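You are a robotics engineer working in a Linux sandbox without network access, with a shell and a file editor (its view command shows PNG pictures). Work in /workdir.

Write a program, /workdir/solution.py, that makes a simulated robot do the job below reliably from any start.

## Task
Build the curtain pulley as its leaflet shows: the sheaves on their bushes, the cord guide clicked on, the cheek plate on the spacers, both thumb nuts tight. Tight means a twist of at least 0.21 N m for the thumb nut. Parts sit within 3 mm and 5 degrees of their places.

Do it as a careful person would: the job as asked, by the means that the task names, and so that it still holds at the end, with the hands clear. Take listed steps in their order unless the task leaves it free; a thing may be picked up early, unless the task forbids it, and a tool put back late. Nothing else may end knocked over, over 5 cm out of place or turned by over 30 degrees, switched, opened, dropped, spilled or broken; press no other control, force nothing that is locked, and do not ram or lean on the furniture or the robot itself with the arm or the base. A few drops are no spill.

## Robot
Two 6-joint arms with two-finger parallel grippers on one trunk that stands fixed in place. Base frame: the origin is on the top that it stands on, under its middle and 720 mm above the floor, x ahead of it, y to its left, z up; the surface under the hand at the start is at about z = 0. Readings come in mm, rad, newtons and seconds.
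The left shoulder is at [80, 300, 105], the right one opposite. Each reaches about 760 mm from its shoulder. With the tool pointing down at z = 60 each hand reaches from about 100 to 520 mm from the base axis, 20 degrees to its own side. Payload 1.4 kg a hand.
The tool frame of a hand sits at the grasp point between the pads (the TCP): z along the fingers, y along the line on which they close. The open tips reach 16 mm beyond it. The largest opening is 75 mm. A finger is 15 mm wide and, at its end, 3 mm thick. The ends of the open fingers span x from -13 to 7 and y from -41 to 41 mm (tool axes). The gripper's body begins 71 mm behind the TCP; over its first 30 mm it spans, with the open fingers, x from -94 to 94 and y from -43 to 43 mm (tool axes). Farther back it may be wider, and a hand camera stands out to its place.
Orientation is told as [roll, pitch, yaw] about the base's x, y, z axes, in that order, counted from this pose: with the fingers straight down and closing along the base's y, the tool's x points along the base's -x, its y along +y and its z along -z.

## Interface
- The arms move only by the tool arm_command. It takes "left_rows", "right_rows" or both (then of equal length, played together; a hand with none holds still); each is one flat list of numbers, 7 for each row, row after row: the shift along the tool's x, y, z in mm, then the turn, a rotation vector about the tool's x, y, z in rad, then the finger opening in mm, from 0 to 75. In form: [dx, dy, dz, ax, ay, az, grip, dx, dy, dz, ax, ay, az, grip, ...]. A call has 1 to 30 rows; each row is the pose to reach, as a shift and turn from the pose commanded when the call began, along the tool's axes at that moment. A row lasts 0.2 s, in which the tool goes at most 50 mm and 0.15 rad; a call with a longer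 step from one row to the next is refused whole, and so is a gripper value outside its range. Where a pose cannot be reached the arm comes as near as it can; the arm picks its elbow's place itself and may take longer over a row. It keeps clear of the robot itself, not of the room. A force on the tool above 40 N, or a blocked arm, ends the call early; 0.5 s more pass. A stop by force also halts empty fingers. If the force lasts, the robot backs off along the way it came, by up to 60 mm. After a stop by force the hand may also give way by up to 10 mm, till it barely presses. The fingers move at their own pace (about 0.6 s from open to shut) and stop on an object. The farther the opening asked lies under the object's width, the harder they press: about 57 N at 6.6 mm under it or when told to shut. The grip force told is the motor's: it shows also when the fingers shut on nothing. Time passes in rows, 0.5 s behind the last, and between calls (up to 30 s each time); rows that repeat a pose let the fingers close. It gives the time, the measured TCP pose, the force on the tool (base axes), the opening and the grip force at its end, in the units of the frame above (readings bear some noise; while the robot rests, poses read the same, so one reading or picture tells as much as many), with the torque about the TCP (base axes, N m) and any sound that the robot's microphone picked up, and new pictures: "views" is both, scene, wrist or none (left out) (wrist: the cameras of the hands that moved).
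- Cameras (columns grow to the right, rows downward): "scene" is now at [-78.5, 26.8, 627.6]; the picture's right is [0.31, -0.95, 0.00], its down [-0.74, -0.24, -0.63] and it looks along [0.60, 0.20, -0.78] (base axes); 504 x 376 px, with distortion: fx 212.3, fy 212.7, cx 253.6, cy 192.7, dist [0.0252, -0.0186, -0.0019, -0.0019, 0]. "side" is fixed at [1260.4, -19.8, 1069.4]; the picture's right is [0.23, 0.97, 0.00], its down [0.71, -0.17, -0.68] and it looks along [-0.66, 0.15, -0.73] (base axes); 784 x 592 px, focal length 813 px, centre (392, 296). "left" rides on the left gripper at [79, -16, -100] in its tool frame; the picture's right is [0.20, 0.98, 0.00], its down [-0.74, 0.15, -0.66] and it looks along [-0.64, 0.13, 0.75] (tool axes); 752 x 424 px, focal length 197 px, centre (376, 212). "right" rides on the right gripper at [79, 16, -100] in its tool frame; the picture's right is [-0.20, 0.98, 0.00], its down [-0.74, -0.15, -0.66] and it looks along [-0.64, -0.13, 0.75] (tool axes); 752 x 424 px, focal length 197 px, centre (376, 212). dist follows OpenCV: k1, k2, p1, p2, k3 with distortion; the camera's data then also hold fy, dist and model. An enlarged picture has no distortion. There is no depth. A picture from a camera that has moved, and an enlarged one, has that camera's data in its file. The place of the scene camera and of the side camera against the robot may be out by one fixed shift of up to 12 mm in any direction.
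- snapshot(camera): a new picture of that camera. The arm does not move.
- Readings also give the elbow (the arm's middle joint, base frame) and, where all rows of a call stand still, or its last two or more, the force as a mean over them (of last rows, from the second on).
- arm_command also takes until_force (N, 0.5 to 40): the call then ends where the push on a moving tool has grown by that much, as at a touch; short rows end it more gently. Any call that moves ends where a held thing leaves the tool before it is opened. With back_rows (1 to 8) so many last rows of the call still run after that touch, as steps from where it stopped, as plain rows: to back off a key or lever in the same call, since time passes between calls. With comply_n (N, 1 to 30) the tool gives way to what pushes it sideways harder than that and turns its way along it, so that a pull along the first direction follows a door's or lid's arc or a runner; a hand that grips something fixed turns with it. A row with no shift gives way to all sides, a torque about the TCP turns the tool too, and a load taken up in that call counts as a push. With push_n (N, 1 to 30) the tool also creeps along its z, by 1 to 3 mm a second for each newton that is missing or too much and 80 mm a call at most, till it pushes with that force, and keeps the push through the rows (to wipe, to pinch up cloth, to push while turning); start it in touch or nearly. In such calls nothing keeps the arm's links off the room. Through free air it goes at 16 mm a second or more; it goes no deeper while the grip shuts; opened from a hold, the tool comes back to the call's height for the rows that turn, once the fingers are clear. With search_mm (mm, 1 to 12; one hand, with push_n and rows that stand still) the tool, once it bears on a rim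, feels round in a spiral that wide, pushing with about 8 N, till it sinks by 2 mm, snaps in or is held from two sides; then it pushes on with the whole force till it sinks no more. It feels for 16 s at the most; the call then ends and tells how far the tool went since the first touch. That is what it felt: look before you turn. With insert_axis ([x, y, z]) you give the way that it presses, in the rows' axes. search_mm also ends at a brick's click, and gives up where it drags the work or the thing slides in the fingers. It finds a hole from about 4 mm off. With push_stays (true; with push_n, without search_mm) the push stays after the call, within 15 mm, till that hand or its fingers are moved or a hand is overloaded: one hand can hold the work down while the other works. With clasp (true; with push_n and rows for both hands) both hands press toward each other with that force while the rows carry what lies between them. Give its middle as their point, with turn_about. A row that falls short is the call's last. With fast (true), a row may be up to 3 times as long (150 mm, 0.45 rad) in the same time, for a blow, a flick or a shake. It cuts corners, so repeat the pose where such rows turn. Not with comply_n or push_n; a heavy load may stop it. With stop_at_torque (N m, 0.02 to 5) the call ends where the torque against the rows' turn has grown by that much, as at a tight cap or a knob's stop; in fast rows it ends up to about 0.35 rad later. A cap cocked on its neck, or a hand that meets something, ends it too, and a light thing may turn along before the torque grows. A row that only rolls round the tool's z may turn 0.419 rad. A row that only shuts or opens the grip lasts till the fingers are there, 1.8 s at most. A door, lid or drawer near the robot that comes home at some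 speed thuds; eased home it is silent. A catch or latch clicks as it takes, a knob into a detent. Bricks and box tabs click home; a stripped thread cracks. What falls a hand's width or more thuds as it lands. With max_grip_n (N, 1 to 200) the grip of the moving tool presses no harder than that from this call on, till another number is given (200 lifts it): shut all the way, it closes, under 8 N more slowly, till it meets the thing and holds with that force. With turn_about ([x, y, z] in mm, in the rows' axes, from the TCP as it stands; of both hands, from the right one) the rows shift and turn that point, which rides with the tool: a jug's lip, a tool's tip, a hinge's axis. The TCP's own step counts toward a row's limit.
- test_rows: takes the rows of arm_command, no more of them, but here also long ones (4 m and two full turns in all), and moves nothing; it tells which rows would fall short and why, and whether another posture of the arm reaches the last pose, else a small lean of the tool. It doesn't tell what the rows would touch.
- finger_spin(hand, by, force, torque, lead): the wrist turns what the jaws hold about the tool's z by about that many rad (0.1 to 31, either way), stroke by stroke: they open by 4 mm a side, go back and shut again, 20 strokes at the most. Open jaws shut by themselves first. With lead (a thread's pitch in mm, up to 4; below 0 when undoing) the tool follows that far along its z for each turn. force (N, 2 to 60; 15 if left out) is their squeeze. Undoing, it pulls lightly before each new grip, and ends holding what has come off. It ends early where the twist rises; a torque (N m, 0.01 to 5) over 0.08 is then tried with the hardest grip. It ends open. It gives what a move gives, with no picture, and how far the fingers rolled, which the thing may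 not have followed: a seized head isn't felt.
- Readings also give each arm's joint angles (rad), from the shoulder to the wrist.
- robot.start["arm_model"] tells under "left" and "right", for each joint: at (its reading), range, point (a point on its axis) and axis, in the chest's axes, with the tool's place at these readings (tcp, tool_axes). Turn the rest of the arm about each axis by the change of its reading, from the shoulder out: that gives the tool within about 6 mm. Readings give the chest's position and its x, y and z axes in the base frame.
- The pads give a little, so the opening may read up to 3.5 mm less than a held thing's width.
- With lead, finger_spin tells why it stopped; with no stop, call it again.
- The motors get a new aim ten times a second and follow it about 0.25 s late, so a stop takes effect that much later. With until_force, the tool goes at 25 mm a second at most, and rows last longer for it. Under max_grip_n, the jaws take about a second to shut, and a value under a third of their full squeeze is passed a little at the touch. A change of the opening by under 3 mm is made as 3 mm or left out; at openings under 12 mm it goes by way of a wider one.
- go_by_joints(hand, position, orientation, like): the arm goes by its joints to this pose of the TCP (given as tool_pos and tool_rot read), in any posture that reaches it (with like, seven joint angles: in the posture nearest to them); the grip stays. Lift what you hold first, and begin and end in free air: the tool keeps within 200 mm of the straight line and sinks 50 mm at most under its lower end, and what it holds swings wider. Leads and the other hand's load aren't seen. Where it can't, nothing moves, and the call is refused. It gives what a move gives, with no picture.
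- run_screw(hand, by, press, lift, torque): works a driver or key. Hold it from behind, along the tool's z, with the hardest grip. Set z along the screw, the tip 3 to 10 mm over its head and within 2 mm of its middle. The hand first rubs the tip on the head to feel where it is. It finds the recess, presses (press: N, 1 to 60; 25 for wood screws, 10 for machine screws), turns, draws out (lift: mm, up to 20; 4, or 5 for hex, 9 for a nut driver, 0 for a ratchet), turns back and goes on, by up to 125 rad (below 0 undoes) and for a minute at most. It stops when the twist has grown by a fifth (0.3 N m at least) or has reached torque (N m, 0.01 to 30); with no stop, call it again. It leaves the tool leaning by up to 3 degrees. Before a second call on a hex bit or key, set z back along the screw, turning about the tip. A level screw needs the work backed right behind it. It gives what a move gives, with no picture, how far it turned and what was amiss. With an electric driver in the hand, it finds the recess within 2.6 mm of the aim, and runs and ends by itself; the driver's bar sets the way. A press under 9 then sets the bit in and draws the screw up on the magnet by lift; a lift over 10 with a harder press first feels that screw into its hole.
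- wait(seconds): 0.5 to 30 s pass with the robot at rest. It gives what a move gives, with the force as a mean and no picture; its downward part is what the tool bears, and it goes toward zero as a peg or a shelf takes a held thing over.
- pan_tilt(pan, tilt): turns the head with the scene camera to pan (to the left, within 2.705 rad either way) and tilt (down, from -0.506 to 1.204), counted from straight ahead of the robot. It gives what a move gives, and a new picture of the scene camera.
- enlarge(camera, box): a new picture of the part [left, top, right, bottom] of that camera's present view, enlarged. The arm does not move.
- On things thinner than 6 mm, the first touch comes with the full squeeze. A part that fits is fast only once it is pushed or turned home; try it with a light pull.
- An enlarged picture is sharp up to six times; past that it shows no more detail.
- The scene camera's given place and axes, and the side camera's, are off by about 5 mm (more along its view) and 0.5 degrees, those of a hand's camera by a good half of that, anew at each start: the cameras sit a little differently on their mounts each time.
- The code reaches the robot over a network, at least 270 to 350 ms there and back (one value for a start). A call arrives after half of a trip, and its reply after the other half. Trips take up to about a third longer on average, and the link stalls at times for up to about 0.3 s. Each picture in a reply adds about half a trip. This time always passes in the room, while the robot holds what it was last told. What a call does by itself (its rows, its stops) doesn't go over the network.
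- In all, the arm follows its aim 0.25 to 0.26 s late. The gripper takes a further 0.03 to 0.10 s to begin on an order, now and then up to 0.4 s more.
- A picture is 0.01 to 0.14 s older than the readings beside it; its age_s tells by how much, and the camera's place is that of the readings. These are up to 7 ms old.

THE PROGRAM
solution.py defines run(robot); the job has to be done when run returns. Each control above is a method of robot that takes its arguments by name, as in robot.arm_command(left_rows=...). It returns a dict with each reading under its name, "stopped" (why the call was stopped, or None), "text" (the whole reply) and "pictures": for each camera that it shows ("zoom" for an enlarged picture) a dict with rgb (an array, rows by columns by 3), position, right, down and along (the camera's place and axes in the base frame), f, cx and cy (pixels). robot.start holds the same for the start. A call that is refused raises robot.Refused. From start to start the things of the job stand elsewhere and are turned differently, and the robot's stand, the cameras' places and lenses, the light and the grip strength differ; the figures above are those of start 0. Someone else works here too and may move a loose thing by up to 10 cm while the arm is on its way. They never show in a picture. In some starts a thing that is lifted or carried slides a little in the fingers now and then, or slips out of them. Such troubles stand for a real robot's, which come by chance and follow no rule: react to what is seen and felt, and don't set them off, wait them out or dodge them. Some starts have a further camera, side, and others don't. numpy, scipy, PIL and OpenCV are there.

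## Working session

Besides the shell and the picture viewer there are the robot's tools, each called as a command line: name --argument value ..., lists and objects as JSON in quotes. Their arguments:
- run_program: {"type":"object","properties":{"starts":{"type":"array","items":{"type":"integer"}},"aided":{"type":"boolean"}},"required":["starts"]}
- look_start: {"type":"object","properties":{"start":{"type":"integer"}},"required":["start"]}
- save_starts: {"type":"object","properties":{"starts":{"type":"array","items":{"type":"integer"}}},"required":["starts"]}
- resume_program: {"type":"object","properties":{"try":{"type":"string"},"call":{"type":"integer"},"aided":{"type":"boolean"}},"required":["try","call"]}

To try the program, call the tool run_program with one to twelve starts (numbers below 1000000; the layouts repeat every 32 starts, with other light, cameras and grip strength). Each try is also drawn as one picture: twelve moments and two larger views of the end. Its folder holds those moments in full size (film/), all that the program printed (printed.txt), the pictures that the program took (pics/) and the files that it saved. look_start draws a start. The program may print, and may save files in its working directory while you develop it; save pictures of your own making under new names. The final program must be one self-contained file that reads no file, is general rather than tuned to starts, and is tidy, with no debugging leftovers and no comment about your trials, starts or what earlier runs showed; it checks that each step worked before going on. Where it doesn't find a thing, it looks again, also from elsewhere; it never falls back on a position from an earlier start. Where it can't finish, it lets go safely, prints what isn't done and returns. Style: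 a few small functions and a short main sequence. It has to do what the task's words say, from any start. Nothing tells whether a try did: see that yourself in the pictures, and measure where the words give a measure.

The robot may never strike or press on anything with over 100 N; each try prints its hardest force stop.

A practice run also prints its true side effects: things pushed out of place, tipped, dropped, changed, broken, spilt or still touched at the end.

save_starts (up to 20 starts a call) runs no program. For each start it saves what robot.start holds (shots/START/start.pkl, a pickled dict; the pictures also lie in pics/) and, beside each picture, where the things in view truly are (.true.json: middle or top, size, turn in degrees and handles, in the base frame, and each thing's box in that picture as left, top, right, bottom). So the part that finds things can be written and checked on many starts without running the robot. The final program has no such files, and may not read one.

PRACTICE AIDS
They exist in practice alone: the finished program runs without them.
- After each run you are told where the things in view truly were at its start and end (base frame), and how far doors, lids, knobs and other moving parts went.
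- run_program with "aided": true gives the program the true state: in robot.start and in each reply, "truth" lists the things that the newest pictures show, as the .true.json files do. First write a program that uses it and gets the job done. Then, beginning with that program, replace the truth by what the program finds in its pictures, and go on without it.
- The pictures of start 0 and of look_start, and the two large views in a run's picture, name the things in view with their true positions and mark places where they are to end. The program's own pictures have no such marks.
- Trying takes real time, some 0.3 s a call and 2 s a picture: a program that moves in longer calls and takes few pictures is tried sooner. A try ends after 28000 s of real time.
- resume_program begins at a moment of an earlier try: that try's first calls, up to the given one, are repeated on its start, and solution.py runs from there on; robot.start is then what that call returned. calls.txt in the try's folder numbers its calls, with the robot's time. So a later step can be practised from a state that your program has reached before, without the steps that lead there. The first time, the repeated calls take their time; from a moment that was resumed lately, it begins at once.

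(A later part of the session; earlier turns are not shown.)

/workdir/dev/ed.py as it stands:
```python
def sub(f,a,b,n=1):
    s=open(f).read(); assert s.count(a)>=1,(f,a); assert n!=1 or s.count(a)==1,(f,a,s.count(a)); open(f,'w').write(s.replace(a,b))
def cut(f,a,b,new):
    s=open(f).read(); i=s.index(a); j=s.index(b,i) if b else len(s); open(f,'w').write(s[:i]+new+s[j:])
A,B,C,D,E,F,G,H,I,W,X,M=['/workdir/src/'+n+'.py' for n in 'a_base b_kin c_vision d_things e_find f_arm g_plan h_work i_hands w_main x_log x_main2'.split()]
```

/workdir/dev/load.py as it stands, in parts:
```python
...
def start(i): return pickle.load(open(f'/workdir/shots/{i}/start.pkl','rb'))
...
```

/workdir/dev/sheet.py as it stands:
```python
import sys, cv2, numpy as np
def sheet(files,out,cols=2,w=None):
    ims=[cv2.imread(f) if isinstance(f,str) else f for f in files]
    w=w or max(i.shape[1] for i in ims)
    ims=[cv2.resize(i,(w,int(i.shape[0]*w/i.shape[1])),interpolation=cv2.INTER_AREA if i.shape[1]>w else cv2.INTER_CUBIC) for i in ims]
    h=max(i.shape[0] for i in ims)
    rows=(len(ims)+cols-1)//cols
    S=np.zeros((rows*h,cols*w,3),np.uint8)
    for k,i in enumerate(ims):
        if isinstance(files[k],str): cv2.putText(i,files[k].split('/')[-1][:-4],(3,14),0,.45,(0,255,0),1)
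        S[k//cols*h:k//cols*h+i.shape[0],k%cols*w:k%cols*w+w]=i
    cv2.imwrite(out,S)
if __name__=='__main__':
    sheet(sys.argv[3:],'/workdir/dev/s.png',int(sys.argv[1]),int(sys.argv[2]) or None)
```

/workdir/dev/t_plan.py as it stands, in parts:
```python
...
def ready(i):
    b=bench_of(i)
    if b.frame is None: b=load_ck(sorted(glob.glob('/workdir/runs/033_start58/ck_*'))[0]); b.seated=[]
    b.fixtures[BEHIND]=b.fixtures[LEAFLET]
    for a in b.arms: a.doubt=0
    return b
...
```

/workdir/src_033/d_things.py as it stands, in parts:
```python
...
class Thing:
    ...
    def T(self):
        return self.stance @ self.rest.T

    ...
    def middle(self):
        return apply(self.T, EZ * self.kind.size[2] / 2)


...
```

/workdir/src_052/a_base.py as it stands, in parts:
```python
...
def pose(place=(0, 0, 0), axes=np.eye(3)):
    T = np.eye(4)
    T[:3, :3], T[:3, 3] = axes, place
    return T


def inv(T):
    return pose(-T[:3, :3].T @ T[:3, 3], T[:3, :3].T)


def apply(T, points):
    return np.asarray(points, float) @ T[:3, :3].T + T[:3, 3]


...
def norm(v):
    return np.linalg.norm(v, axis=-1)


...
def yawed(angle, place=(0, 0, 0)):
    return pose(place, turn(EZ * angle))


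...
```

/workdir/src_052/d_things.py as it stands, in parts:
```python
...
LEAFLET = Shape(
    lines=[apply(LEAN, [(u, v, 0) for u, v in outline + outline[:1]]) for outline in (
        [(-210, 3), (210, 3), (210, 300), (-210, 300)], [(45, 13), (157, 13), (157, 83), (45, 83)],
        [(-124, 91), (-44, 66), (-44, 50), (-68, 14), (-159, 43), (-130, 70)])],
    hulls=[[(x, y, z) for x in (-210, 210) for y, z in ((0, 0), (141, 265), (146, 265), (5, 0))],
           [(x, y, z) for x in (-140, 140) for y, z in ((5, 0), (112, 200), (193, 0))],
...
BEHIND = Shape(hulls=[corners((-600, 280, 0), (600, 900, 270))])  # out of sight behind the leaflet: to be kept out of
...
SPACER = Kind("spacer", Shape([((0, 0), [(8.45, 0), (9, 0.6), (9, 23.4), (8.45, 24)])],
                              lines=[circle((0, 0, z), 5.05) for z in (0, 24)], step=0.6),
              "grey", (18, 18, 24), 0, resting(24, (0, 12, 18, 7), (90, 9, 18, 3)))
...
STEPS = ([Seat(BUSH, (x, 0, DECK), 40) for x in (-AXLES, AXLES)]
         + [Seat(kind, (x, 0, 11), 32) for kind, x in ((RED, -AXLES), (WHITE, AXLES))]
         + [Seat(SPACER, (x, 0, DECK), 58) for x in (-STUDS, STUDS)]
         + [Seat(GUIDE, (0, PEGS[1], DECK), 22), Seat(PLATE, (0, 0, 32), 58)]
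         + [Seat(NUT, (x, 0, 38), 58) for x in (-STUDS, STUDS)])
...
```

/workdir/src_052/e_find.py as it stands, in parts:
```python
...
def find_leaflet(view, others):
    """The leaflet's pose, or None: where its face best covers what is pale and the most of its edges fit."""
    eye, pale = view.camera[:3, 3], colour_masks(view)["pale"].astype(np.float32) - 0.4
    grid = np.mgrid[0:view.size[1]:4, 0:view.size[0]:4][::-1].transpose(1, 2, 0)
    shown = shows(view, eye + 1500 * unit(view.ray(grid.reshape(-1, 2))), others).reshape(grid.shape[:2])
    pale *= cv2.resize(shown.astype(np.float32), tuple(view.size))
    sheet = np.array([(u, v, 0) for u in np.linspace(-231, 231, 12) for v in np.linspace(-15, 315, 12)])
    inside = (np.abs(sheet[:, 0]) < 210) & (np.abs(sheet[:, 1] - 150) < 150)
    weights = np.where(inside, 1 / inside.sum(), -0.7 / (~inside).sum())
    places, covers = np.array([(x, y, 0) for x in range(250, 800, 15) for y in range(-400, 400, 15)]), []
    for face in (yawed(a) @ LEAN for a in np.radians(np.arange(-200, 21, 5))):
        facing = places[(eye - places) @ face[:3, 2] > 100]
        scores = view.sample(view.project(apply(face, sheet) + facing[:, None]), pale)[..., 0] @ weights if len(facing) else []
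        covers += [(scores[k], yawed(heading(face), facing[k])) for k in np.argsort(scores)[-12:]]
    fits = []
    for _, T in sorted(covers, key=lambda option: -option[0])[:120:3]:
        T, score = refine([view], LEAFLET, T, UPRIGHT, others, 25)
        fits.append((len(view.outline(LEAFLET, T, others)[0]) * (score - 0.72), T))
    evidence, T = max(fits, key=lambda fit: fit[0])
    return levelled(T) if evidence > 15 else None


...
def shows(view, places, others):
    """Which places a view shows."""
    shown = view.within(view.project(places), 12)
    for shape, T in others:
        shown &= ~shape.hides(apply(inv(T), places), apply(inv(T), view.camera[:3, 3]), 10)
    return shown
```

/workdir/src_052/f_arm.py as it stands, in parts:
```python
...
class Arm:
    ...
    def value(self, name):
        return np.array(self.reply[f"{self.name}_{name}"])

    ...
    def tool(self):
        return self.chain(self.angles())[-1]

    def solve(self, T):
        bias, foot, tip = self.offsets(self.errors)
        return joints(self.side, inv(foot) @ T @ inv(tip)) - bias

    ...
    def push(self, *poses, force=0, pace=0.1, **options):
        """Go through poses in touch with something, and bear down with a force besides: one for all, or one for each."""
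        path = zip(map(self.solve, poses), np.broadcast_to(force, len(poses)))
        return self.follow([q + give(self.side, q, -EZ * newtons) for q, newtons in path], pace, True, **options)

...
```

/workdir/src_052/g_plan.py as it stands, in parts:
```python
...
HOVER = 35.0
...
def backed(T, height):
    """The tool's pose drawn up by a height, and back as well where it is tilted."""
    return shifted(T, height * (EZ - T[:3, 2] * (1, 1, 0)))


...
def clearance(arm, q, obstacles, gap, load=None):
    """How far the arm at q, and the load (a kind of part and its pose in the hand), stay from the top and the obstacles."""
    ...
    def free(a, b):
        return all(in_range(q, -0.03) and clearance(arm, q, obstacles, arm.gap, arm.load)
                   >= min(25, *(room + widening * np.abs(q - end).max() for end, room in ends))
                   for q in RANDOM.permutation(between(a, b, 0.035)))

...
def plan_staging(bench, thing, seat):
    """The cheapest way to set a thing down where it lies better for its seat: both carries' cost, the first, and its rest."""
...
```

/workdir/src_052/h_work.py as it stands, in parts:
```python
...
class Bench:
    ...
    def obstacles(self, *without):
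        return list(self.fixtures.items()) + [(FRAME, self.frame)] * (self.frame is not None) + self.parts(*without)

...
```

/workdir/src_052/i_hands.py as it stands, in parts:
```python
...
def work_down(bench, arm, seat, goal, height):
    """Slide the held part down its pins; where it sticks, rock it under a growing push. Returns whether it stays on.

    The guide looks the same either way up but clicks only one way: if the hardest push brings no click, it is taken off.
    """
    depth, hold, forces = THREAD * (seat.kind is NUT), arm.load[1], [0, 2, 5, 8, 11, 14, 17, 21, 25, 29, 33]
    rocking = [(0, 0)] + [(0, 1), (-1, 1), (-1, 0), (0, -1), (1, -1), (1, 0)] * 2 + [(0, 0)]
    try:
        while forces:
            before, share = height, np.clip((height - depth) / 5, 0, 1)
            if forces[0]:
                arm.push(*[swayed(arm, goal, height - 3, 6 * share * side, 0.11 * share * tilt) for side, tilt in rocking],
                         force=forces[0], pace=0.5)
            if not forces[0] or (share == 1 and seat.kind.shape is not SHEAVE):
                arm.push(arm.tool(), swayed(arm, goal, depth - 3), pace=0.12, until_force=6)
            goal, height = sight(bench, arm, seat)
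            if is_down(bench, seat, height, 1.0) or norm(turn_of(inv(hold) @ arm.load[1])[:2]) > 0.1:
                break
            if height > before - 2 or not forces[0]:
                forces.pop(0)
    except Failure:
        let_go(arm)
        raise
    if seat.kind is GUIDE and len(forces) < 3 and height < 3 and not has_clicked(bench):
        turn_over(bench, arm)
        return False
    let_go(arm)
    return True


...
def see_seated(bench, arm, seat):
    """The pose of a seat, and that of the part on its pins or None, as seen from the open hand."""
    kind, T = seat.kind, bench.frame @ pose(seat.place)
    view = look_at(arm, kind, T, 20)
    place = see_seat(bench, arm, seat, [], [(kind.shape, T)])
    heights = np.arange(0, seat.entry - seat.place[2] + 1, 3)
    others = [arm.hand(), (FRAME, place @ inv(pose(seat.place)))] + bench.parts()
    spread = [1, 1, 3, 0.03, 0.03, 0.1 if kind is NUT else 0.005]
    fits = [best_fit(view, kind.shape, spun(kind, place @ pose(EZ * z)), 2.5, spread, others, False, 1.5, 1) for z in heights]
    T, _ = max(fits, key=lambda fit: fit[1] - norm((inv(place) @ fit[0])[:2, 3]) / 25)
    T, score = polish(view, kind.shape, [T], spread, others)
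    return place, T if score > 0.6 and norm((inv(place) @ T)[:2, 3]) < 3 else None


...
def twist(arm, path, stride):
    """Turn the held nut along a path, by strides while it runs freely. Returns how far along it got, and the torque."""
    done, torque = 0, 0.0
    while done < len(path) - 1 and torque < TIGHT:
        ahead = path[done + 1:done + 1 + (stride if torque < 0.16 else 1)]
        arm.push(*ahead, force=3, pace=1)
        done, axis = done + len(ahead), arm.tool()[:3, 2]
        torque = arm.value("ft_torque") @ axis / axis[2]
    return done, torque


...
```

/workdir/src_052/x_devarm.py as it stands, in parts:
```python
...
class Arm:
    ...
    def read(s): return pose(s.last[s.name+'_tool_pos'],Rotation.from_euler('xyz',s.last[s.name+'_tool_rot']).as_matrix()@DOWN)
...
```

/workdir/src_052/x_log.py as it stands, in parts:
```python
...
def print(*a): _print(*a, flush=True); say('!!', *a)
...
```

```bash
cd /workdir && awk '/CHECKPOINT 555/,/CHECKPOINT 929/' runs/052_start67/trace.txt | grep -v "fit \|move" | tail -62 | cut -c1-170
```

```text
1428.2   seated [0.6 0.6 2. ] tilt [1.2 0.1]
1433.7    grip 29.7 57.3
1436.6    push [556.6 -69.4  60.7] off [-1.1  1.8 -1.1] [0.3 0.8 0.1] F 3 [-4.3 -3.6  2. ] T [ 0.26 -0.16 -0.02]
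1436.6   twisted 9 -0.23
1437.7    push [555.5 -67.6  59.6] off [0.1 0.  1.2] [ 0.  -0.  -0.3] F 0 [-2.1 -1.3  0.5] T [ 0.19 -0.05 -0.01]
1442.6    push [557.9 -75.5  62.7] off [0.3 3.1 2.6] [ 0.2 -0.2 -0.3] F 0 [-2.7 -1.  -0.9] T [-0.01 -0.01 -0.05]
1442.6   seated [0.3 0.2 1.7] tilt [0.9 1.5]
1446.9    grip 29.7 56.5
1448.4    push [556.9 -74.5  59.2] off [ 0.5  1.  -1.3] [-0.   0.4  1.2] F 3 [-0.1 -0.1  5.8] T [-0.06 -0.06  0.09]
1449.8    push [556.3 -73.2  59.2] off [ 0.2  0.5 -2.1] [0.2 0.3 0.9] F 3 [-2.3 -1.1  3. ] T [-0.26  0.07  0.08]
1450.9    push [556.1 -72.4  59.2] off [-0.2  1.1 -2. ] [0.3 0.1 1.4] F 3 [-0.4 -0.5  2.6] T [-0.05  0.01  0.11]
1452.2    push [556.1 -71.   59.2] off [-0.4  1.7 -1.9] [0.3 0.1 0.6] F 3 [-3.1 -3.   1.9] T [ 0.18 -0.05  0.07]
1453.4    push [556.5 -69.5  59.2] off [-0.5  1.4 -1.9] [0.4 0.  0.8] F 3 [-3.3 -2.1  2.1] T [-0.01  0.24  0.02]
1453.4   twisted 9 0.08
1454.5    push [556.  -68.1  57.3] off [ 0.2 -0.6  1. ] [-0.  -0.1  0.3] F 0 [-2.   1.  -0.2] T [-0.14  0.14 -0.02]
1459.3    push [557.8 -75.6  61.2] off [ 0.1 -0.  -0.6] [-0.2 -0.4  0.3] F 0 [0.6 0.1 0.6] T [ 0.01  0.03 -0.06]
1459.3   seated [-0.2 -0.2  1.1] tilt [1.7 1.8]
1463.8    grip 29.5 57.0
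1465.4    push [557.  -74.8  59.3] off [-1.6  1.8 -2.9] [0.1 0.8 0.9] F 3 [-4.1 -1.1  3.5] T [-0.01 -0.03  0.08]
1466.7    push [556.4 -73.4  59.3] off [-1.2  1.2 -2.4] [0.3 0.8 0.7] F 3 [ 0.6 -1.4  4.4] T [0.16 0.06 0.09]
1468.1    push [556.2 -72.   59.3] off [-1.7  1.7 -2.9] [0.4 1.1 0.3] F 3 [-3.9 -4.   1.1] T [ 0.2  -0.17  0.04]
1469.3    push [556.3 -70.5  59.3] off [-1.8  2.  -2.8] [0.7 0.7 0.6] F 3 [-4.  -2.5  2. ] T [0.19 0.05 0.08]
1470.4    push [556.5 -69.8  59.3] off [-1.5  1.5 -2.7] [0.7 0.9 0. ] F 3 [-4.8 -3.4  1.1] T [ 0.17 -0.21  0.06]
1470.4   twisted 9 -0.10
1471.6    push [555.1 -68.3  56.6] off [0.2 0.4 0.9] [ 0.2 -0.1 -0.1] F 0 [-5.  -3.8  0.1] T [ 0.19 -0.15  0.06]
1477.3    push [557.9 -75.9  61.3] off [ 0.2  0.4 -0.6] [ 0.2  0.4 -0. ] F 0 [-2.3 -0.7  0.1] T [-0.01 -0.03  0.  ]
1477.3   seated [0.7 0.6 1.3] tilt [1.4 1.1]
1481.6    grip 29.3 57.1
1483.1    push [556.9 -74.8  59.2] off [-1.5  1.2 -2.2] [0.  0.7 0.6] F 3 [-3.7 -1.2  2.1] T [-0.04 -0.11  0.05]
1484.4    push [556.3 -73.5  59.2] off [-1.8  1.4 -2.3] [0.3 0.6 0.6] F 3 [-0.2 -1.1  3.1] T [0.2  0.3  0.04]
1485.8    push [556.1 -72.   59.2] off [-1.9  1.5 -2.4] [0.6 0.5 0.6] F 3 [-3.  -1.9  2.2] T [0.17 0.19 0.06]
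1487.1    push [556.3 -70.6  59.2] off [-1.7  1.7 -2.2] [0.8 1.1 0.4] F 3 [-6.  -2.6  0.5] T [ 0.13 -0.28  0.05]
1488.2    push [556.5 -69.9  59.2] off [-2.2  2.3 -2. ] [0.8 0.7 0.7] F 3 [-3.1 -3.1  1.6] T [0.29 0.14 0.05]
1488.2   twisted 9 -0.10
1489.3    push [554.3 -67.6  57.2] off [0.4 0.2 0.6] [ 0.  -0.1  0. ] F 0 [-3.6 -2.5 -0.2] T [-0.02  0.03  0.01]
1494.2    push [557.8 -76.   61.2] off [-0.4 -0.9  0. ] [-0.3  0.2  0. ] F 0 [-0.2 -0.7  0.1] T [ 0.01 -0.02  0.02]
1494.2   seated [0.7 0.3 1.1] tilt [0.9 1.6]
1501.0    grip 29.7 56.1
1502.4    push [556.7 -74.7  59. ] off [-1.8  1.7 -3. ] [0.2 0.5 0.2] F 3 [2.5 1.  3.6] T [ 0.16 -0.09  0.07]
1503.7    push [556.1 -73.3  59. ] off [-2.2  1.6 -3.4] [0.6 0.5 0.3] F 3 [1.  0.  3.5] T [0.05 0.14 0.05]
1505.0    push [555.9 -71.9  59. ] off [-1.8  1.5 -3.6] [0.7 0.8 0.2] F 3 [-2.3 -2.9  2. ] T [0.14 0.03 0.05]
1506.3    push [556.  -70.4  59. ] off [-1.5  0.9 -3.8] [ 0.9  0.6 -0.1] F 3 [-6.  -3.8  2.6] T [ 0.2  -0.05  0.08]
1507.4    push [556.3 -69.7  59. ] off [-1.6  1.6 -3.7] [ 1.   0.8 -0.2] F 3 [-5.3 -4.5  0.6] T [ 0.32 -0.22  0.04]
1507.4   twisted 9 -0.22
1508.5    push [554.7 -68.1  55.3] off [ 0.6 -0.2  1.2] [ 0.3 -0.1 -0.1] F 0 [0.7 0.4 0. ] T [ 0.16 -0.03  0.04]
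1512.9    push [557.6 -75.8  61. ] off [-1.1  2.5  0.8] [ 0.2 -0.3 -0.3] F 0 [-5.2 -2.6 -0.1] T [ 0.02 -0.01 -0.01]
1512.9   seated [0.4 0.4 0.9] tilt [1.5 1.4]
1518.3    grip 29.7 56.8
1519.8    push [556.1 -73.7  58.4] off [ 0.5 -0.2 -2.1] [0.1 0.3 1. ] F 3 [1.1 0.7 4.4] T [-0.18  0.    0.01]
1521.0    push [555.5 -72.4  58.4] off [ 0.2  0.2 -2.5] [0.2 0.4 0.9] F 3 [-0.7  1.   2.3] T [-0.21 -0.05  0.03]
1522.2    push [555.3 -71.6  58.4] off [-0.2  0.9 -2.9] [0.2 0.4 1. ] F 3 [-4.1 -2.4  1.9] T [0.04 0.07 0.12]
1523.4    push [555.3 -70.2  58.3] off [-0.4  0.6 -2.6] [0.4 0.4 1.6] F 3 [-0.8 -2.5  0.7] T [0.13 0.07 0.17]
1524.8    push [555.6 -68.8  58.3] off [-0.2  0.9 -2.5] [0.6 1.  2.4] F 3 [-3.3 -3.4  2.2] T [ 0.41 -0.08  0.48]
1524.8   twisted 9 0.20
1525.9    push [555.5 -67.8  55.9] off [ 0.3 -0.8  0.6] [ 0.1 -0.  -0.2] F 0 [-4.4 -3.4  0.1] T [ 0.12  0.01 -0.05]
1530.3    push [557.  -74.8  60.4] off [0.1 0.6 1.4] [ 0.5 -0.2  0.1] F 0 [ 0.1 -0.2  0.7] T [-0.01 -0.03 -0.07]
1530.3   seated [0.5 0.4 0.5] tilt [1.  1.6]
1538.0    grip 29.7 57.3
1539.6    push [556.8 -74.7  59.1] off [ 0.5  0.4 -2.7] [-0.1 -0.4  3. ] F 3 [5.4 0.7 3.6] T [0.02 0.24 0.56]
1539.6   twisted 2 0.46
1540.8    push [557.2 -74.3  56.4] off [0.2 0.  0.4] [ 0.1 -0.1  0.1] F 0 [1.5 0.9 0.7] T [-0.03 -0.08  0.01]
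1543.5 CHECKPOINT 929 thumb nut
```

```bash
cd /workdir && cat > dev/t_tq.py <<'EOF'
import re,glob,numpy as np
def nums(l): return [float(x) for x in re.findall(r'-?\d+\.?\d*',l)]
for d in sorted(glob.glob('/workdir/runs/05[12]_start*')):
    L=open(d+'/trace.txt').read().split('\n'); inside=False; out=''
    for l in L:
        w=l.split()
        if len(w)<2: continue
        if w[1]=='tighten' and '->' not in l: inside=True; free=[]; last=[]; h=9
        elif inside and w[1]=='seated' and 'NONE' not in l: h=nums(l)[3]
        elif inside and w[1]=='push' and ' F 3 ' in l: T=nums(l.split('T')[-1]); last.append(T[2])
        elif inside and w[1]=='twisted':
            p=float(w[3])
            if h>2.6: free.append((T[2],p))
            if p>=.4:
                f=np.array(free or [(0,0)]); out+=' | free z %.2f..%.2f ax %.2f..%.2f end z %.2f ax %.2f'%(f[:,0].min(),f[:,0].max(),f[:,1].min(),f[:,1].max(),T[2],p); inside=False
    print(d[-2:],out)
EOF
python3 dev/t_tq.py
```

```text
32  | free z -0.04..0.07 ax -0.04..0.07 end z 0.55 ax 0.55 | free z 0.01..0.11 ax 0.01..0.11 end z 0.46 ax 0.46
42  | free z 0.03..0.11 ax 0.03..0.11 end z 0.52 ax 0.52 | free z 0.02..0.09 ax 0.02..0.09 end z 0.50 ax 0.50
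43  | free z 0.02..0.08 ax 0.02..0.08 end z 0.46 ax 0.46 | free z 0.02..0.10 ax 0.02..0.11 end z 0.54 ax 0.54
44  | free z 0.04..0.11 ax 0.04..0.11 end z 0.64 ax 0.64 | free z 0.01..0.07 ax 0.01..0.07 end z 0.43 ax 0.43
46  | free z 0.04..0.07 ax 0.04..0.07 end z 0.51 ax 0.51 | free z 0.00..0.07 ax -0.00..0.07 end z 0.43 ax 0.43
49  | free z 0.03..0.07 ax 0.03..0.08 end z 0.52 ax 0.52 | free z 0.02..0.08 ax 0.02..0.09 end z 0.51 ax 0.51
50  | free z 0.01..0.09 ax 0.01..0.09 end z 0.40 ax 0.40 | free z 0.03..0.08 ax 0.03..0.08 end z 0.47 ax 0.47
51  | free z -0.06..0.10 ax -0.06..0.10 end z 0.42 ax 0.42 | free z -0.03..0.10 ax -0.03..0.10 end z 0.56 ax 0.56
52  | free z -0.01..0.08 ax -0.01..0.08 end z 0.57 ax 0.57 | free z 0.01..0.08 ax 0.01..0.09 end z 0.46 ax 0.46
53  | free z 0.02..0.07 ax 0.02..0.07 end z 0.47 ax 0.47
55  | free z 0.00..0.09 ax 0.00..0.09 end z 0.42 ax 0.42 | free z 0.00..0.09 ax 0.00..0.09 end z 0.42 ax 0.42
56  | free z 0.01..0.09 ax 0.01..0.09 end z 0.57 ax 0.56 | free z 0.05..0.09 ax 0.05..0.09 end z 0.50 ax 0.50
33  | free z -0.01..0.08 ax -0.01..0.08 end z 0.44 ax 0.44 | free z 0.00..0.07 ax 0.01..0.07 end z 0.42 ax 0.42
57  | free z 0.01..0.10 ax 0.01..0.10 end z 0.50 ax 0.50 | free z 0.02..0.07 ax 0.02..0.07 end z 0.53 ax 0.53
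59  | free z 0.01..0.09 ax 0.02..0.09 end z 0.51 ax 0.51 | free z 0.00..0.06 ax -0.00..0.06 end z 0.45 ax 0.45
60  | free z -0.02..0.10 ax -0.02..0.10 end z 0.53 ax 0.53 | free z 0.03..0.08 ax 0.03..0.08 end z 0.55 ax 0.55
62  | free z 0.02..0.07 ax 0.02..0.08 end z 0.62 ax 0.62 | free z -0.02..0.07 ax -0.02..0.07 end z 0.50 ax 0.51
67  | free z 0.00..0.00 ax 0.00..0.00 end z 0.56 ax 0.46 | free z 0.01..0.10 ax 0.01..0.11 end z 0.43 ax 0.44
72  | free z 0.01..0.11 ax 0.01..0.11 end z 0.53 ax 0.53 | free z 0.03..0.09 ax 0.03..0.09 end z 0.66 ax 0.66
79  | free z -0.01..0.08 ax -0.01..0.08 end z 0.44 ax 0.44 | free z 0.00..0.08 ax 0.00..0.08 end z 0.45 ax 0.45
85  | free z -0.07..0.08 ax -0.07..0.08 end z 0.50 ax 0.50 | free z -0.06..0.10 ax -0.06..0.10 end z 0.53 ax 0.53
90  | free z 0.04..0.10 ax 0.04..0.10 end z 0.46 ax 0.47 | free z 0.02..0.10 ax 0.02..0.10 end z 0.46 ax 0.46
93  | free z -0.01..0.07 ax -0.01..0.07 end z 0.60 ax 0.60 | free z 0.01..0.08 ax 0.01..0.08 end z 0.54 ax 0.54
95  | free z 0.01..0.08 ax 0.01..0.08 end z 0.40 ax 0.40 | free z 0.02..0.11 ax 0.02..0.11 end z 0.60 ax 0.60
```

```bash
cd /workdir && awk '/CHECKPOINT 555/,/CHECKPOINT 929/' runs/052_start67/trace.txt | grep -B1 "twisted" | grep -v "^--" | paste - - | sed 's/.*F 3//; s/\s\+/ /g' | head -32; ls -d runs/*_start{3,35,67}
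```

```text
 [-3.9 -2.7 3.1] T [ 0.35 -0.17 0.05] 1066.0 twisted 12 -0.21
 [-2.6 -1.8 2.2] T [-0.31 0.21 0.04] 1083.2 twisted 12 0.30
 [2.4 3.6 5.3] T [-0.09 -0.1 0.04] 1098.2 twisted 12 0.07
 [ 1.5 0.4 -0.5] T [0.01 0.01 0.08] 1113.9 twisted 12 0.08
 [-4.7 -3.8 0.4] T [-0.01 0.02 0.06] 1131.4 twisted 12 0.07
 [1.6 1.3 1.6] T [-0.28 0.27 0.01] 1145.8 twisted 12 0.26
 [2.7 1.6 3.1] T [ 0.03 -0.14 0.03] 1164.1 twisted 12 -0.02
 [-1.6 -1.3 1. ] T [-0.31 0.26 0.06] 1179.4 twisted 12 0.33
 [-4.3 -2.3 0.9] T [-0.01 -0.07 0.07] 1193.5 twisted 12 0.06
 [3.4 2.5 4.2] T [-0.03 -0.07 0.05] 1207.8 twisted 12 0.05
 [-5.1 -2.8 -0.1] T [-0.07 -0.03 0.06] 1225.7 twisted 12 0.10
 [-6.6 -4.3 1. ] T [ 0.03 -0.17 0.1 ] 1242.0 twisted 12 0.04
 [-3.5 -2.4 1.5] T [0.06 0.14 0.02] 1255.9 twisted 12 0.01
 [-2.9 -1.6 0.5] T [-0.11 -0.02 0.08] 1273.4 twisted 12 0.15
 [-2.9 -3.2 0.4] T [-0.07 -0.12 0.12] 1288.1 twisted 12 0.14
 [ 0.1 -0.9 2.6] T [ 0.17 -0.18 0.05] 1302.1 twisted 12 -0.10
 [0.4 0.6 2.4] T [-0.26 0.16 0.05] 1320.1 twisted 12 0.26
 [-0.9 -0.5 2.6] T [-0.23 0.24 0.05] 1334.5 twisted 12 0.26
 [-5. -2.7 0.7] T [ 0.07 -0.14 0.04] 1351.9 twisted 12 -0.04
 [4.4 3.9 5.2] T [-0.21 0.24 0.03] 1373.1 twisted 12 0.23
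 [-4.3 -3.6 2. ] T [ 0.26 -0.16 -0.02] 1436.6 twisted 9 -0.23
 [-3.3 -2.1 2.1] T [-0.01 0.24 0.02] 1453.4 twisted 9 0.08
 [-4.8 -3.4 1.1] T [ 0.17 -0.21 0.06] 1470.4 twisted 9 -0.10
 [-3.1 -3.1 1.6] T [0.29 0.14 0.05] 1488.2 twisted 9 -0.10
 [-5.3 -4.5 0.6] T [ 0.32 -0.22 0.04] 1507.4 twisted 9 -0.22
 [-3.3 -3.4 2.2] T [ 0.41 -0.08 0.48] 1524.8 twisted 9 0.20
 [5.4 0.7 3.6] T [0.02 0.24 0.56] 1539.6 twisted 2 0.46
runs/008_start3
runs/033_start35
runs/035_start35
runs/037_start35
runs/039_start35
runs/041_start35
runs/042_start35
runs/043_start35
runs/052_start67
```

```bash
cd /workdir/runs/052_start67 && grep -n "seated NONE" -B4 trace.txt | cut -c1-120; cd ../../dev; python3 sheet.py 3 500 ../runs/052_start67/f26[3-5]_* ../runs/052_start67/f3{18,19,20}_*
```

```text
617-1009.4    fit frame [264] 0.67 [-0.93  1.33  0.26  0.77  0.75 -0.27]
618-1009.4    fit frame [265] 0.71 [-3.53 -1.76 -1.48  0.1   0.28 11.36]
619-1009.4    fit frame [266] 0.70 [ 0.05 -0.01  0.01  0.02  0.05 -0.07]
620-1009.4    fit thumb nut [267] 0.75 [ 0.46  0.26  0.29  0.08 -0.21  0.07]
621:1009.4   seated NONE
--
821-1374.1    push [556.4 -69.8  59.4] off [-0.  -0.3  0.1] [-0.   0.3  0.1] F 0 [-5.3 -3.4  0.1] T [ 0.24 -0.28  0.03]
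822-1379.0    push [559.7 -76.8  62. ] off [-0.7  0.2  0.3] [0.2 0.2 0.2] F 0 [-4.5 -1.5 -0.9] T [-0.04  0.01 -0.04]
823-1379.0    fit frame [317] 0.76 [-1.13 -0.65 -1.06  0.34 -0.03  0.11]
824-1379.0    fit thumb nut [318] 0.66 [ 0.72  0.17  0.34 -0.08  0.17  0.65]
825:1379.0   seated NONE
```

View /workdir/dev/s.png

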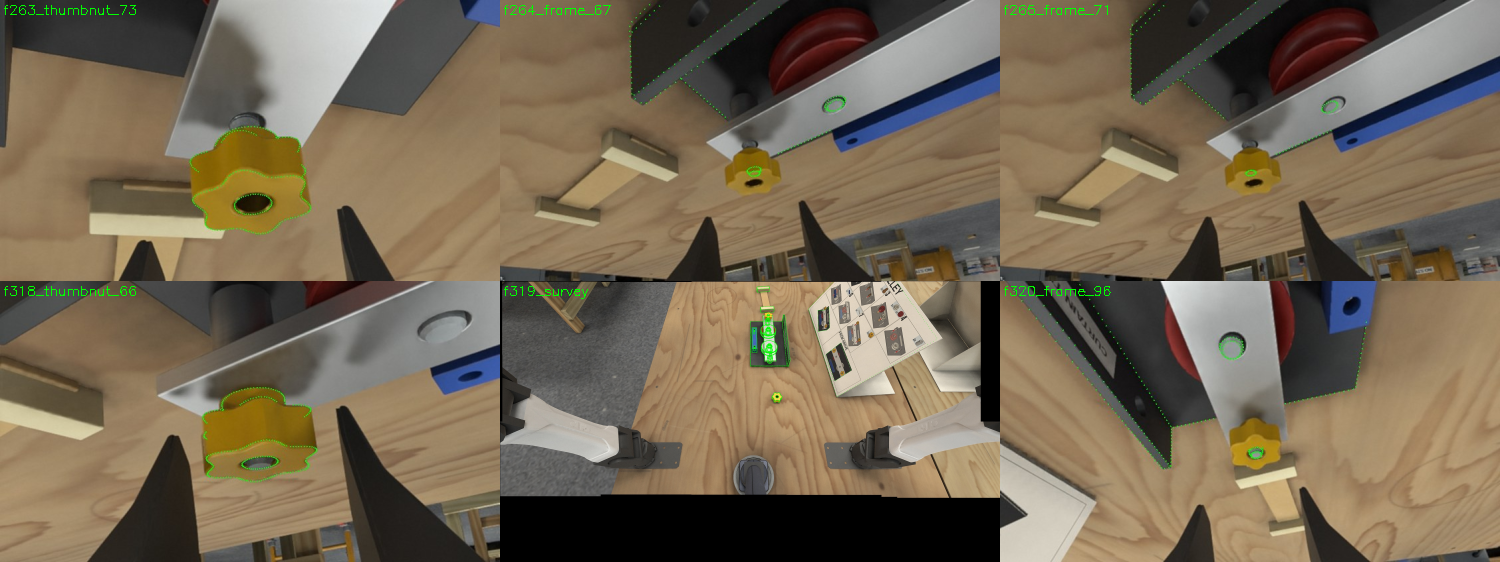

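```bash
cd /workdir/dev && python3 - <<'EOF'
from ed import *
sub(E,"[:120:3]","[:300]")
sub(I,'''        done, axis = done + len(ahead), arm.tool()[:3, 2]
        torque = arm.value("ft_torque") @ axis / axis[2]
''','''        done, torque = done + len(ahead), arm.value("ft_torque")[2]
''')
sub(I,"norm((inv(place) @ T)[:2, 3]) < 3 else None","norm((inv(place) @ T)[:2, 3]) < 5 else None")
sub(I,'''until_force=6)
            goal, height''','''until_force=6)
            elif forces[0] > 15:
                arm.push(arm.tool(), pace=0.3)
            goal, height''')
EOF
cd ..
for d in runs/04[4-9]_start41 runs/050_start41; do dev/ts.sh $d | cut -c1-520; done; ls runs/035_start41/ck_* runs/050_start41/ck_*; head -3 runs/050_start41/trace.txt; grep -c . runs/050_start41/calls.txt
```

```text
044_start41: |344spa !!Trouble: no hand can bring the spacer to its seat. <survey> MISS['spacer'] !!Trouble: no hand can bring the spacer to its seat. <survey> MISS['spacer'] !!Trouble: no hand can bring the spacer to its seat. <survey> MISS['spacer'] !!Trouble: no hand can bring the spacer to its seat. <survey> MISS['spacer'] !!Trouble: no hand can bring the spacer to its seat. <survey> MISS['spacer'] !!Trouble: no hand can bring the spacer to its seat. <survey> MISS['spacer'] !!Trouble: no hand can bring the spac
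045_start41: |344spa l56t60 ?spa1:0.43 MISS['spacer'] !!Trouble: the spacer is not where it was. <survey> MISS['spacer'] <come_over> ?spa5:0.35 SNONE l58t60 ?spa7:0.57 MISS['spacer'] !!Trouble: the spacer is not where it was. <survey> MISS['spacer'] <come_over> ?spa11:0.35 SNONE MISS['spacer'] MISS['spacer'] MISS['spacer'] MISS['spacer'] MISS['spacer'] MISS['spacer'] MISS['spacer'] MISS['spacer'] MISS['spacer'] MISS['spacer'] !!Trouble: no spacer is to be found. <survey> MISS['spacer'] <come_over> ?spa24:0.31 SNONE
046_start41: |344spa l56t60 STOP(and): the arm was blocked; the commanded pose) !!Trouble: the spacer is not in the hand. STOP(and): the arm was blocked; the commanded pose) <survey> l64t60 !!Trouble: the spacer is not in the hand. {left hand out of reach, approa} <survey> !!Trouble: no hand can bring the spacer to its seat. <survey> !!Trouble: no hand can bring the spacer to its seat. <survey> MISS['spacer'] <come_over> ?spa8:0.29 SNONE MISS['spacer'] MISS['spacer'] MISS['spacer'] MISS['spacer'] MISS['spacer'] MIS
047_start41: STOP(nd): the arm was blocked (hand on something o)
048_start41: |344spa l37t60 ?spa1:0.00 MISS['spacer'] !!Trouble: the spacer is not where it was. <survey> MISS['spacer'] <come_over> ?spa5:0.42 SNONE !!Trouble: no hand can bring the spacer to its seat. <survey> MISS['spacer'] !!Trouble: no hand can bring the spacer to its seat. <survey> MISS['spacer'] !!Trouble: no hand can bring the spacer to its seat. <survey> MISS['spacer'] !!Trouble: no hand can bring the spacer to its seat. <survey> MISS['spacer'] !!Trouble: no hand can bring the spacer to its seat. <survey> 
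049_start41: |344spa l37t60 !!Trouble: the spacer is not in the hand. <survey> !!Trouble: no hand can bring the spacer to its seat. <survey> !!Trouble: no hand can bring the spacer to its seat. <survey> MISS['spacer'] <come_over> ?spa6:0.33 SNONE MISS['spacer'] MISS['spacer'] MISS['spacer'] MISS['spacer'] MISS['spacer'] MISS['spacer'] MISS['spacer'] MISS['spacer'] MISS['spacer'] !!Trouble: no hand can bring the spacer to its seat. <survey> MISS['spacer'] !!Trouble: no hand can bring the spacer to its seat. <survey>
050_start41: |344spa l39t60 !!Trouble: the spacer is not in the hand. STOP(nd): the arm was blocked (hand on something o) <survey> l44t60 STOP(and): the arm was blocked; the commanded pose) !!Trouble: the spacer is not in the hand. STOP(nd): the arm was blocked (hand on something o) <survey> !!Trouble: no hand can bring the spacer to its seat. <survey> !!Trouble: no hand can bring the spacer to its seat. <survey> MISS['spacer'] <come_over> ?spa8:0.39 SNONE MISS['spacer'] MISS['spacer'] MISS['spacer'] MISS['spacer']
runs/035_start41/ck_168_bush.txt
runs/035_start41/ck_205_redsheave.txt
runs/035_start41/ck_258_whitesheave.txt
runs/035_start41/ck_306_spacer.txt
runs/035_start41/ck_344_spacer.txt
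runs/050_start41/ck_344_spacer.txt
   0.0 restored [0.9, 39.6]
   0.0 CHECKPOINT 344 spacer
   0.0 plan l 39 t60
625
```

```bash
cd /workdir/dev && cat > t_l9e.py <<'EOF'
from t_plan import *
def aside(b,du,dv,a=0):
    e=copy.copy(b); L=b.fixtures[LEAFLET]@pose((210,0,0))@yawed(a)@pose((-210,0,0))@pose((du,dv,0)); e.fixtures={**b.fixtures,LEAFLET:L,BEHIND:L}; return e
for i in (9,3):
    b=ready(i); seat=STEPS[5]
    for s in STEPS[:5]:
        things=[t for t in b.loose if t.kind is s.kind]; b.loose.remove(min(things,key=lambda t:t.middle[0])); b.seated.append(s)
    th=[t for t in b.loose if t.kind is SPACER][0]; print(i,th.middle,apply(inv(b.fixtures[LEAFLET]),th.middle))
    for du,dv,a in [(0,0,0),(0,15,0),(0,25,0),(0,35,0),(0,45,0),(0,60,0),(25,0,0),(40,0,0),(20,20,0),(30,30,0),(0,0,-.1),(0,0,-.15),(0,0,-.2)]:
        e=aside(b,du,dv,a); cost,c,rest=plan_staging(e,th,seat)
        if c.arm is None: print(' ',du,dv,a,'none'); continue
        q=c.arm.solve(c.start); lens=copy.copy(c.arm.lens); lens.camera=backed(c.start,HOVER)@c.arm.mount
        print(' ',du,dv,a,'%.1f'%c.cost,c.arm.name,'tilt %.0f lean %.0f'%(np.degrees(np.arccos(-c.start[2,2])),np.degrees(np.arcsin(c.start[2,1]))),q,'room %.1f'%clearance(c.arm,q,e.obstacles(th),36),'sees',shows(lens,np.array([th.middle]),[(LEAFLET,e.fixtures[LEAFLET])])[0])
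EOF
python3 t_l9e.py
```

```text
9 [744. 159.  12.] [-246.702   62.617   12.   ]
  0 0 0 none
  0 15 0 55.9 left tilt 60 lean -14 [-0.098  1.215  0.632  0.305  0.416 -0.028] room 0.5 sees True
  0 25 0 55.9 left tilt 60 lean -14 [-0.098  1.215  0.632  0.305  0.416 -0.028] room 0.5 sees True
  0 35 0 23.8 left tilt 54 lean -8 [-0.159  1.242  0.522  0.439  0.159 -0.065] room 2.7 sees True
  0 45 0 19.0 left tilt 53 lean 0 [-0.181  1.277  0.439  0.504  0.106  0.08 ] room 4.9 sees True
  0 60 0 17.7 left tilt 53 lean 0 [-0.181  1.277  0.439  0.504  0.106  0.08 ] room 6.9 sees True
  25 0 0 20.5 left tilt 54 lean -8 [-0.159  1.242  0.522  0.439  0.159 -0.065] room 5.1 sees True
  40 0 0 17.7 left tilt 53 lean 0 [-0.181  1.277  0.439  0.504  0.106  0.08 ] room 6.9 sees True
  20 20 0 19.0 left tilt 54 lean -8 [-0.159  1.242  0.522  0.439  0.159 -0.065] room 7.9 sees True
  30 30 0 17.7 left tilt 53 lean 0 [-0.181  1.277  0.439  0.504  0.106  0.08 ] room 6.9 sees True
  0 0 -0.1 19.4 left tilt 53 lean 0 [-0.181  1.277  0.439  0.504  0.106  0.08 ] room 4.5 sees True
  0 0 -0.15 17.7 left tilt 53 lean 0 [-0.181  1.277  0.439  0.504  0.106  0.08 ] room 6.9 sees True
  0 0 -0.2 17.7 left tilt 53 lean 0 [-0.181  1.277  0.439  0.504  0.106  0.08 ] room 6.9 sees True
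3 [ 749. -262.   12.] [-299.353   30.22    12.   ]
  0 0 0 31.9 right tilt 57 lean 8 [0.157 1.24  0.535 0.471 0.52  0.54 ] room 2.4 sees True
  0 15 0 23.8 right tilt 57 lean 15 [0.149 1.199 0.626 0.419 0.519 0.695] room 6.5 sees True
  0 25 0 16.8 right tilt 53 lean 0 [0.114 1.25  0.487 0.511 0.284 0.222] room 6.9 sees True
  0 35 0 16.8 right tilt 53 lean 0 [0.114 1.25  0.487 0.511 0.284 0.222] room 6.9 sees True
  0 45 0 16.5 right tilt 53 lean 0 [0.063 1.163 0.667 0.387 0.036 0.027] room 6.9 sees True
  0 60 0 16.5 right tilt 53 lean 0 [0.063 1.163 0.667 0.387 0.036 0.027] room 6.9 sees True
  25 0 0 16.8 right tilt 53 lean 0 [0.114 1.25  0.487 0.511 0.284 0.222] room 6.9 sees True
  40 0 0 24.8 right tilt 57 lean 15 [0.149 1.199 0.626 0.419 0.519 0.695] room 5.0 sees True
  20 20 0 16.8 right tilt 53 lean 0 [0.114 1.25  0.487 0.511 0.284 0.222] room 6.9 sees True
  30 30 0 16.5 right tilt 53 lean 0 [0.063 1.163 0.667 0.387 0.036 0.027] room 6.9 sees True
  0 0 -0.1 17.9 right tilt 53 lean 0 [0.114 1.25  0.487 0.511 0.284 0.222] room 5.2 sees True
  0 0 -0.15 19.6 right tilt 53 lean 0 [0.114 1.25  0.487 0.511 0.284 0.222] room 3.6 sees True
  0 0 -0.2 21.4 right tilt 54 lean 8 [0.096 1.154 0.693 0.369 0.242 0.359] room 4.3 sees True
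```

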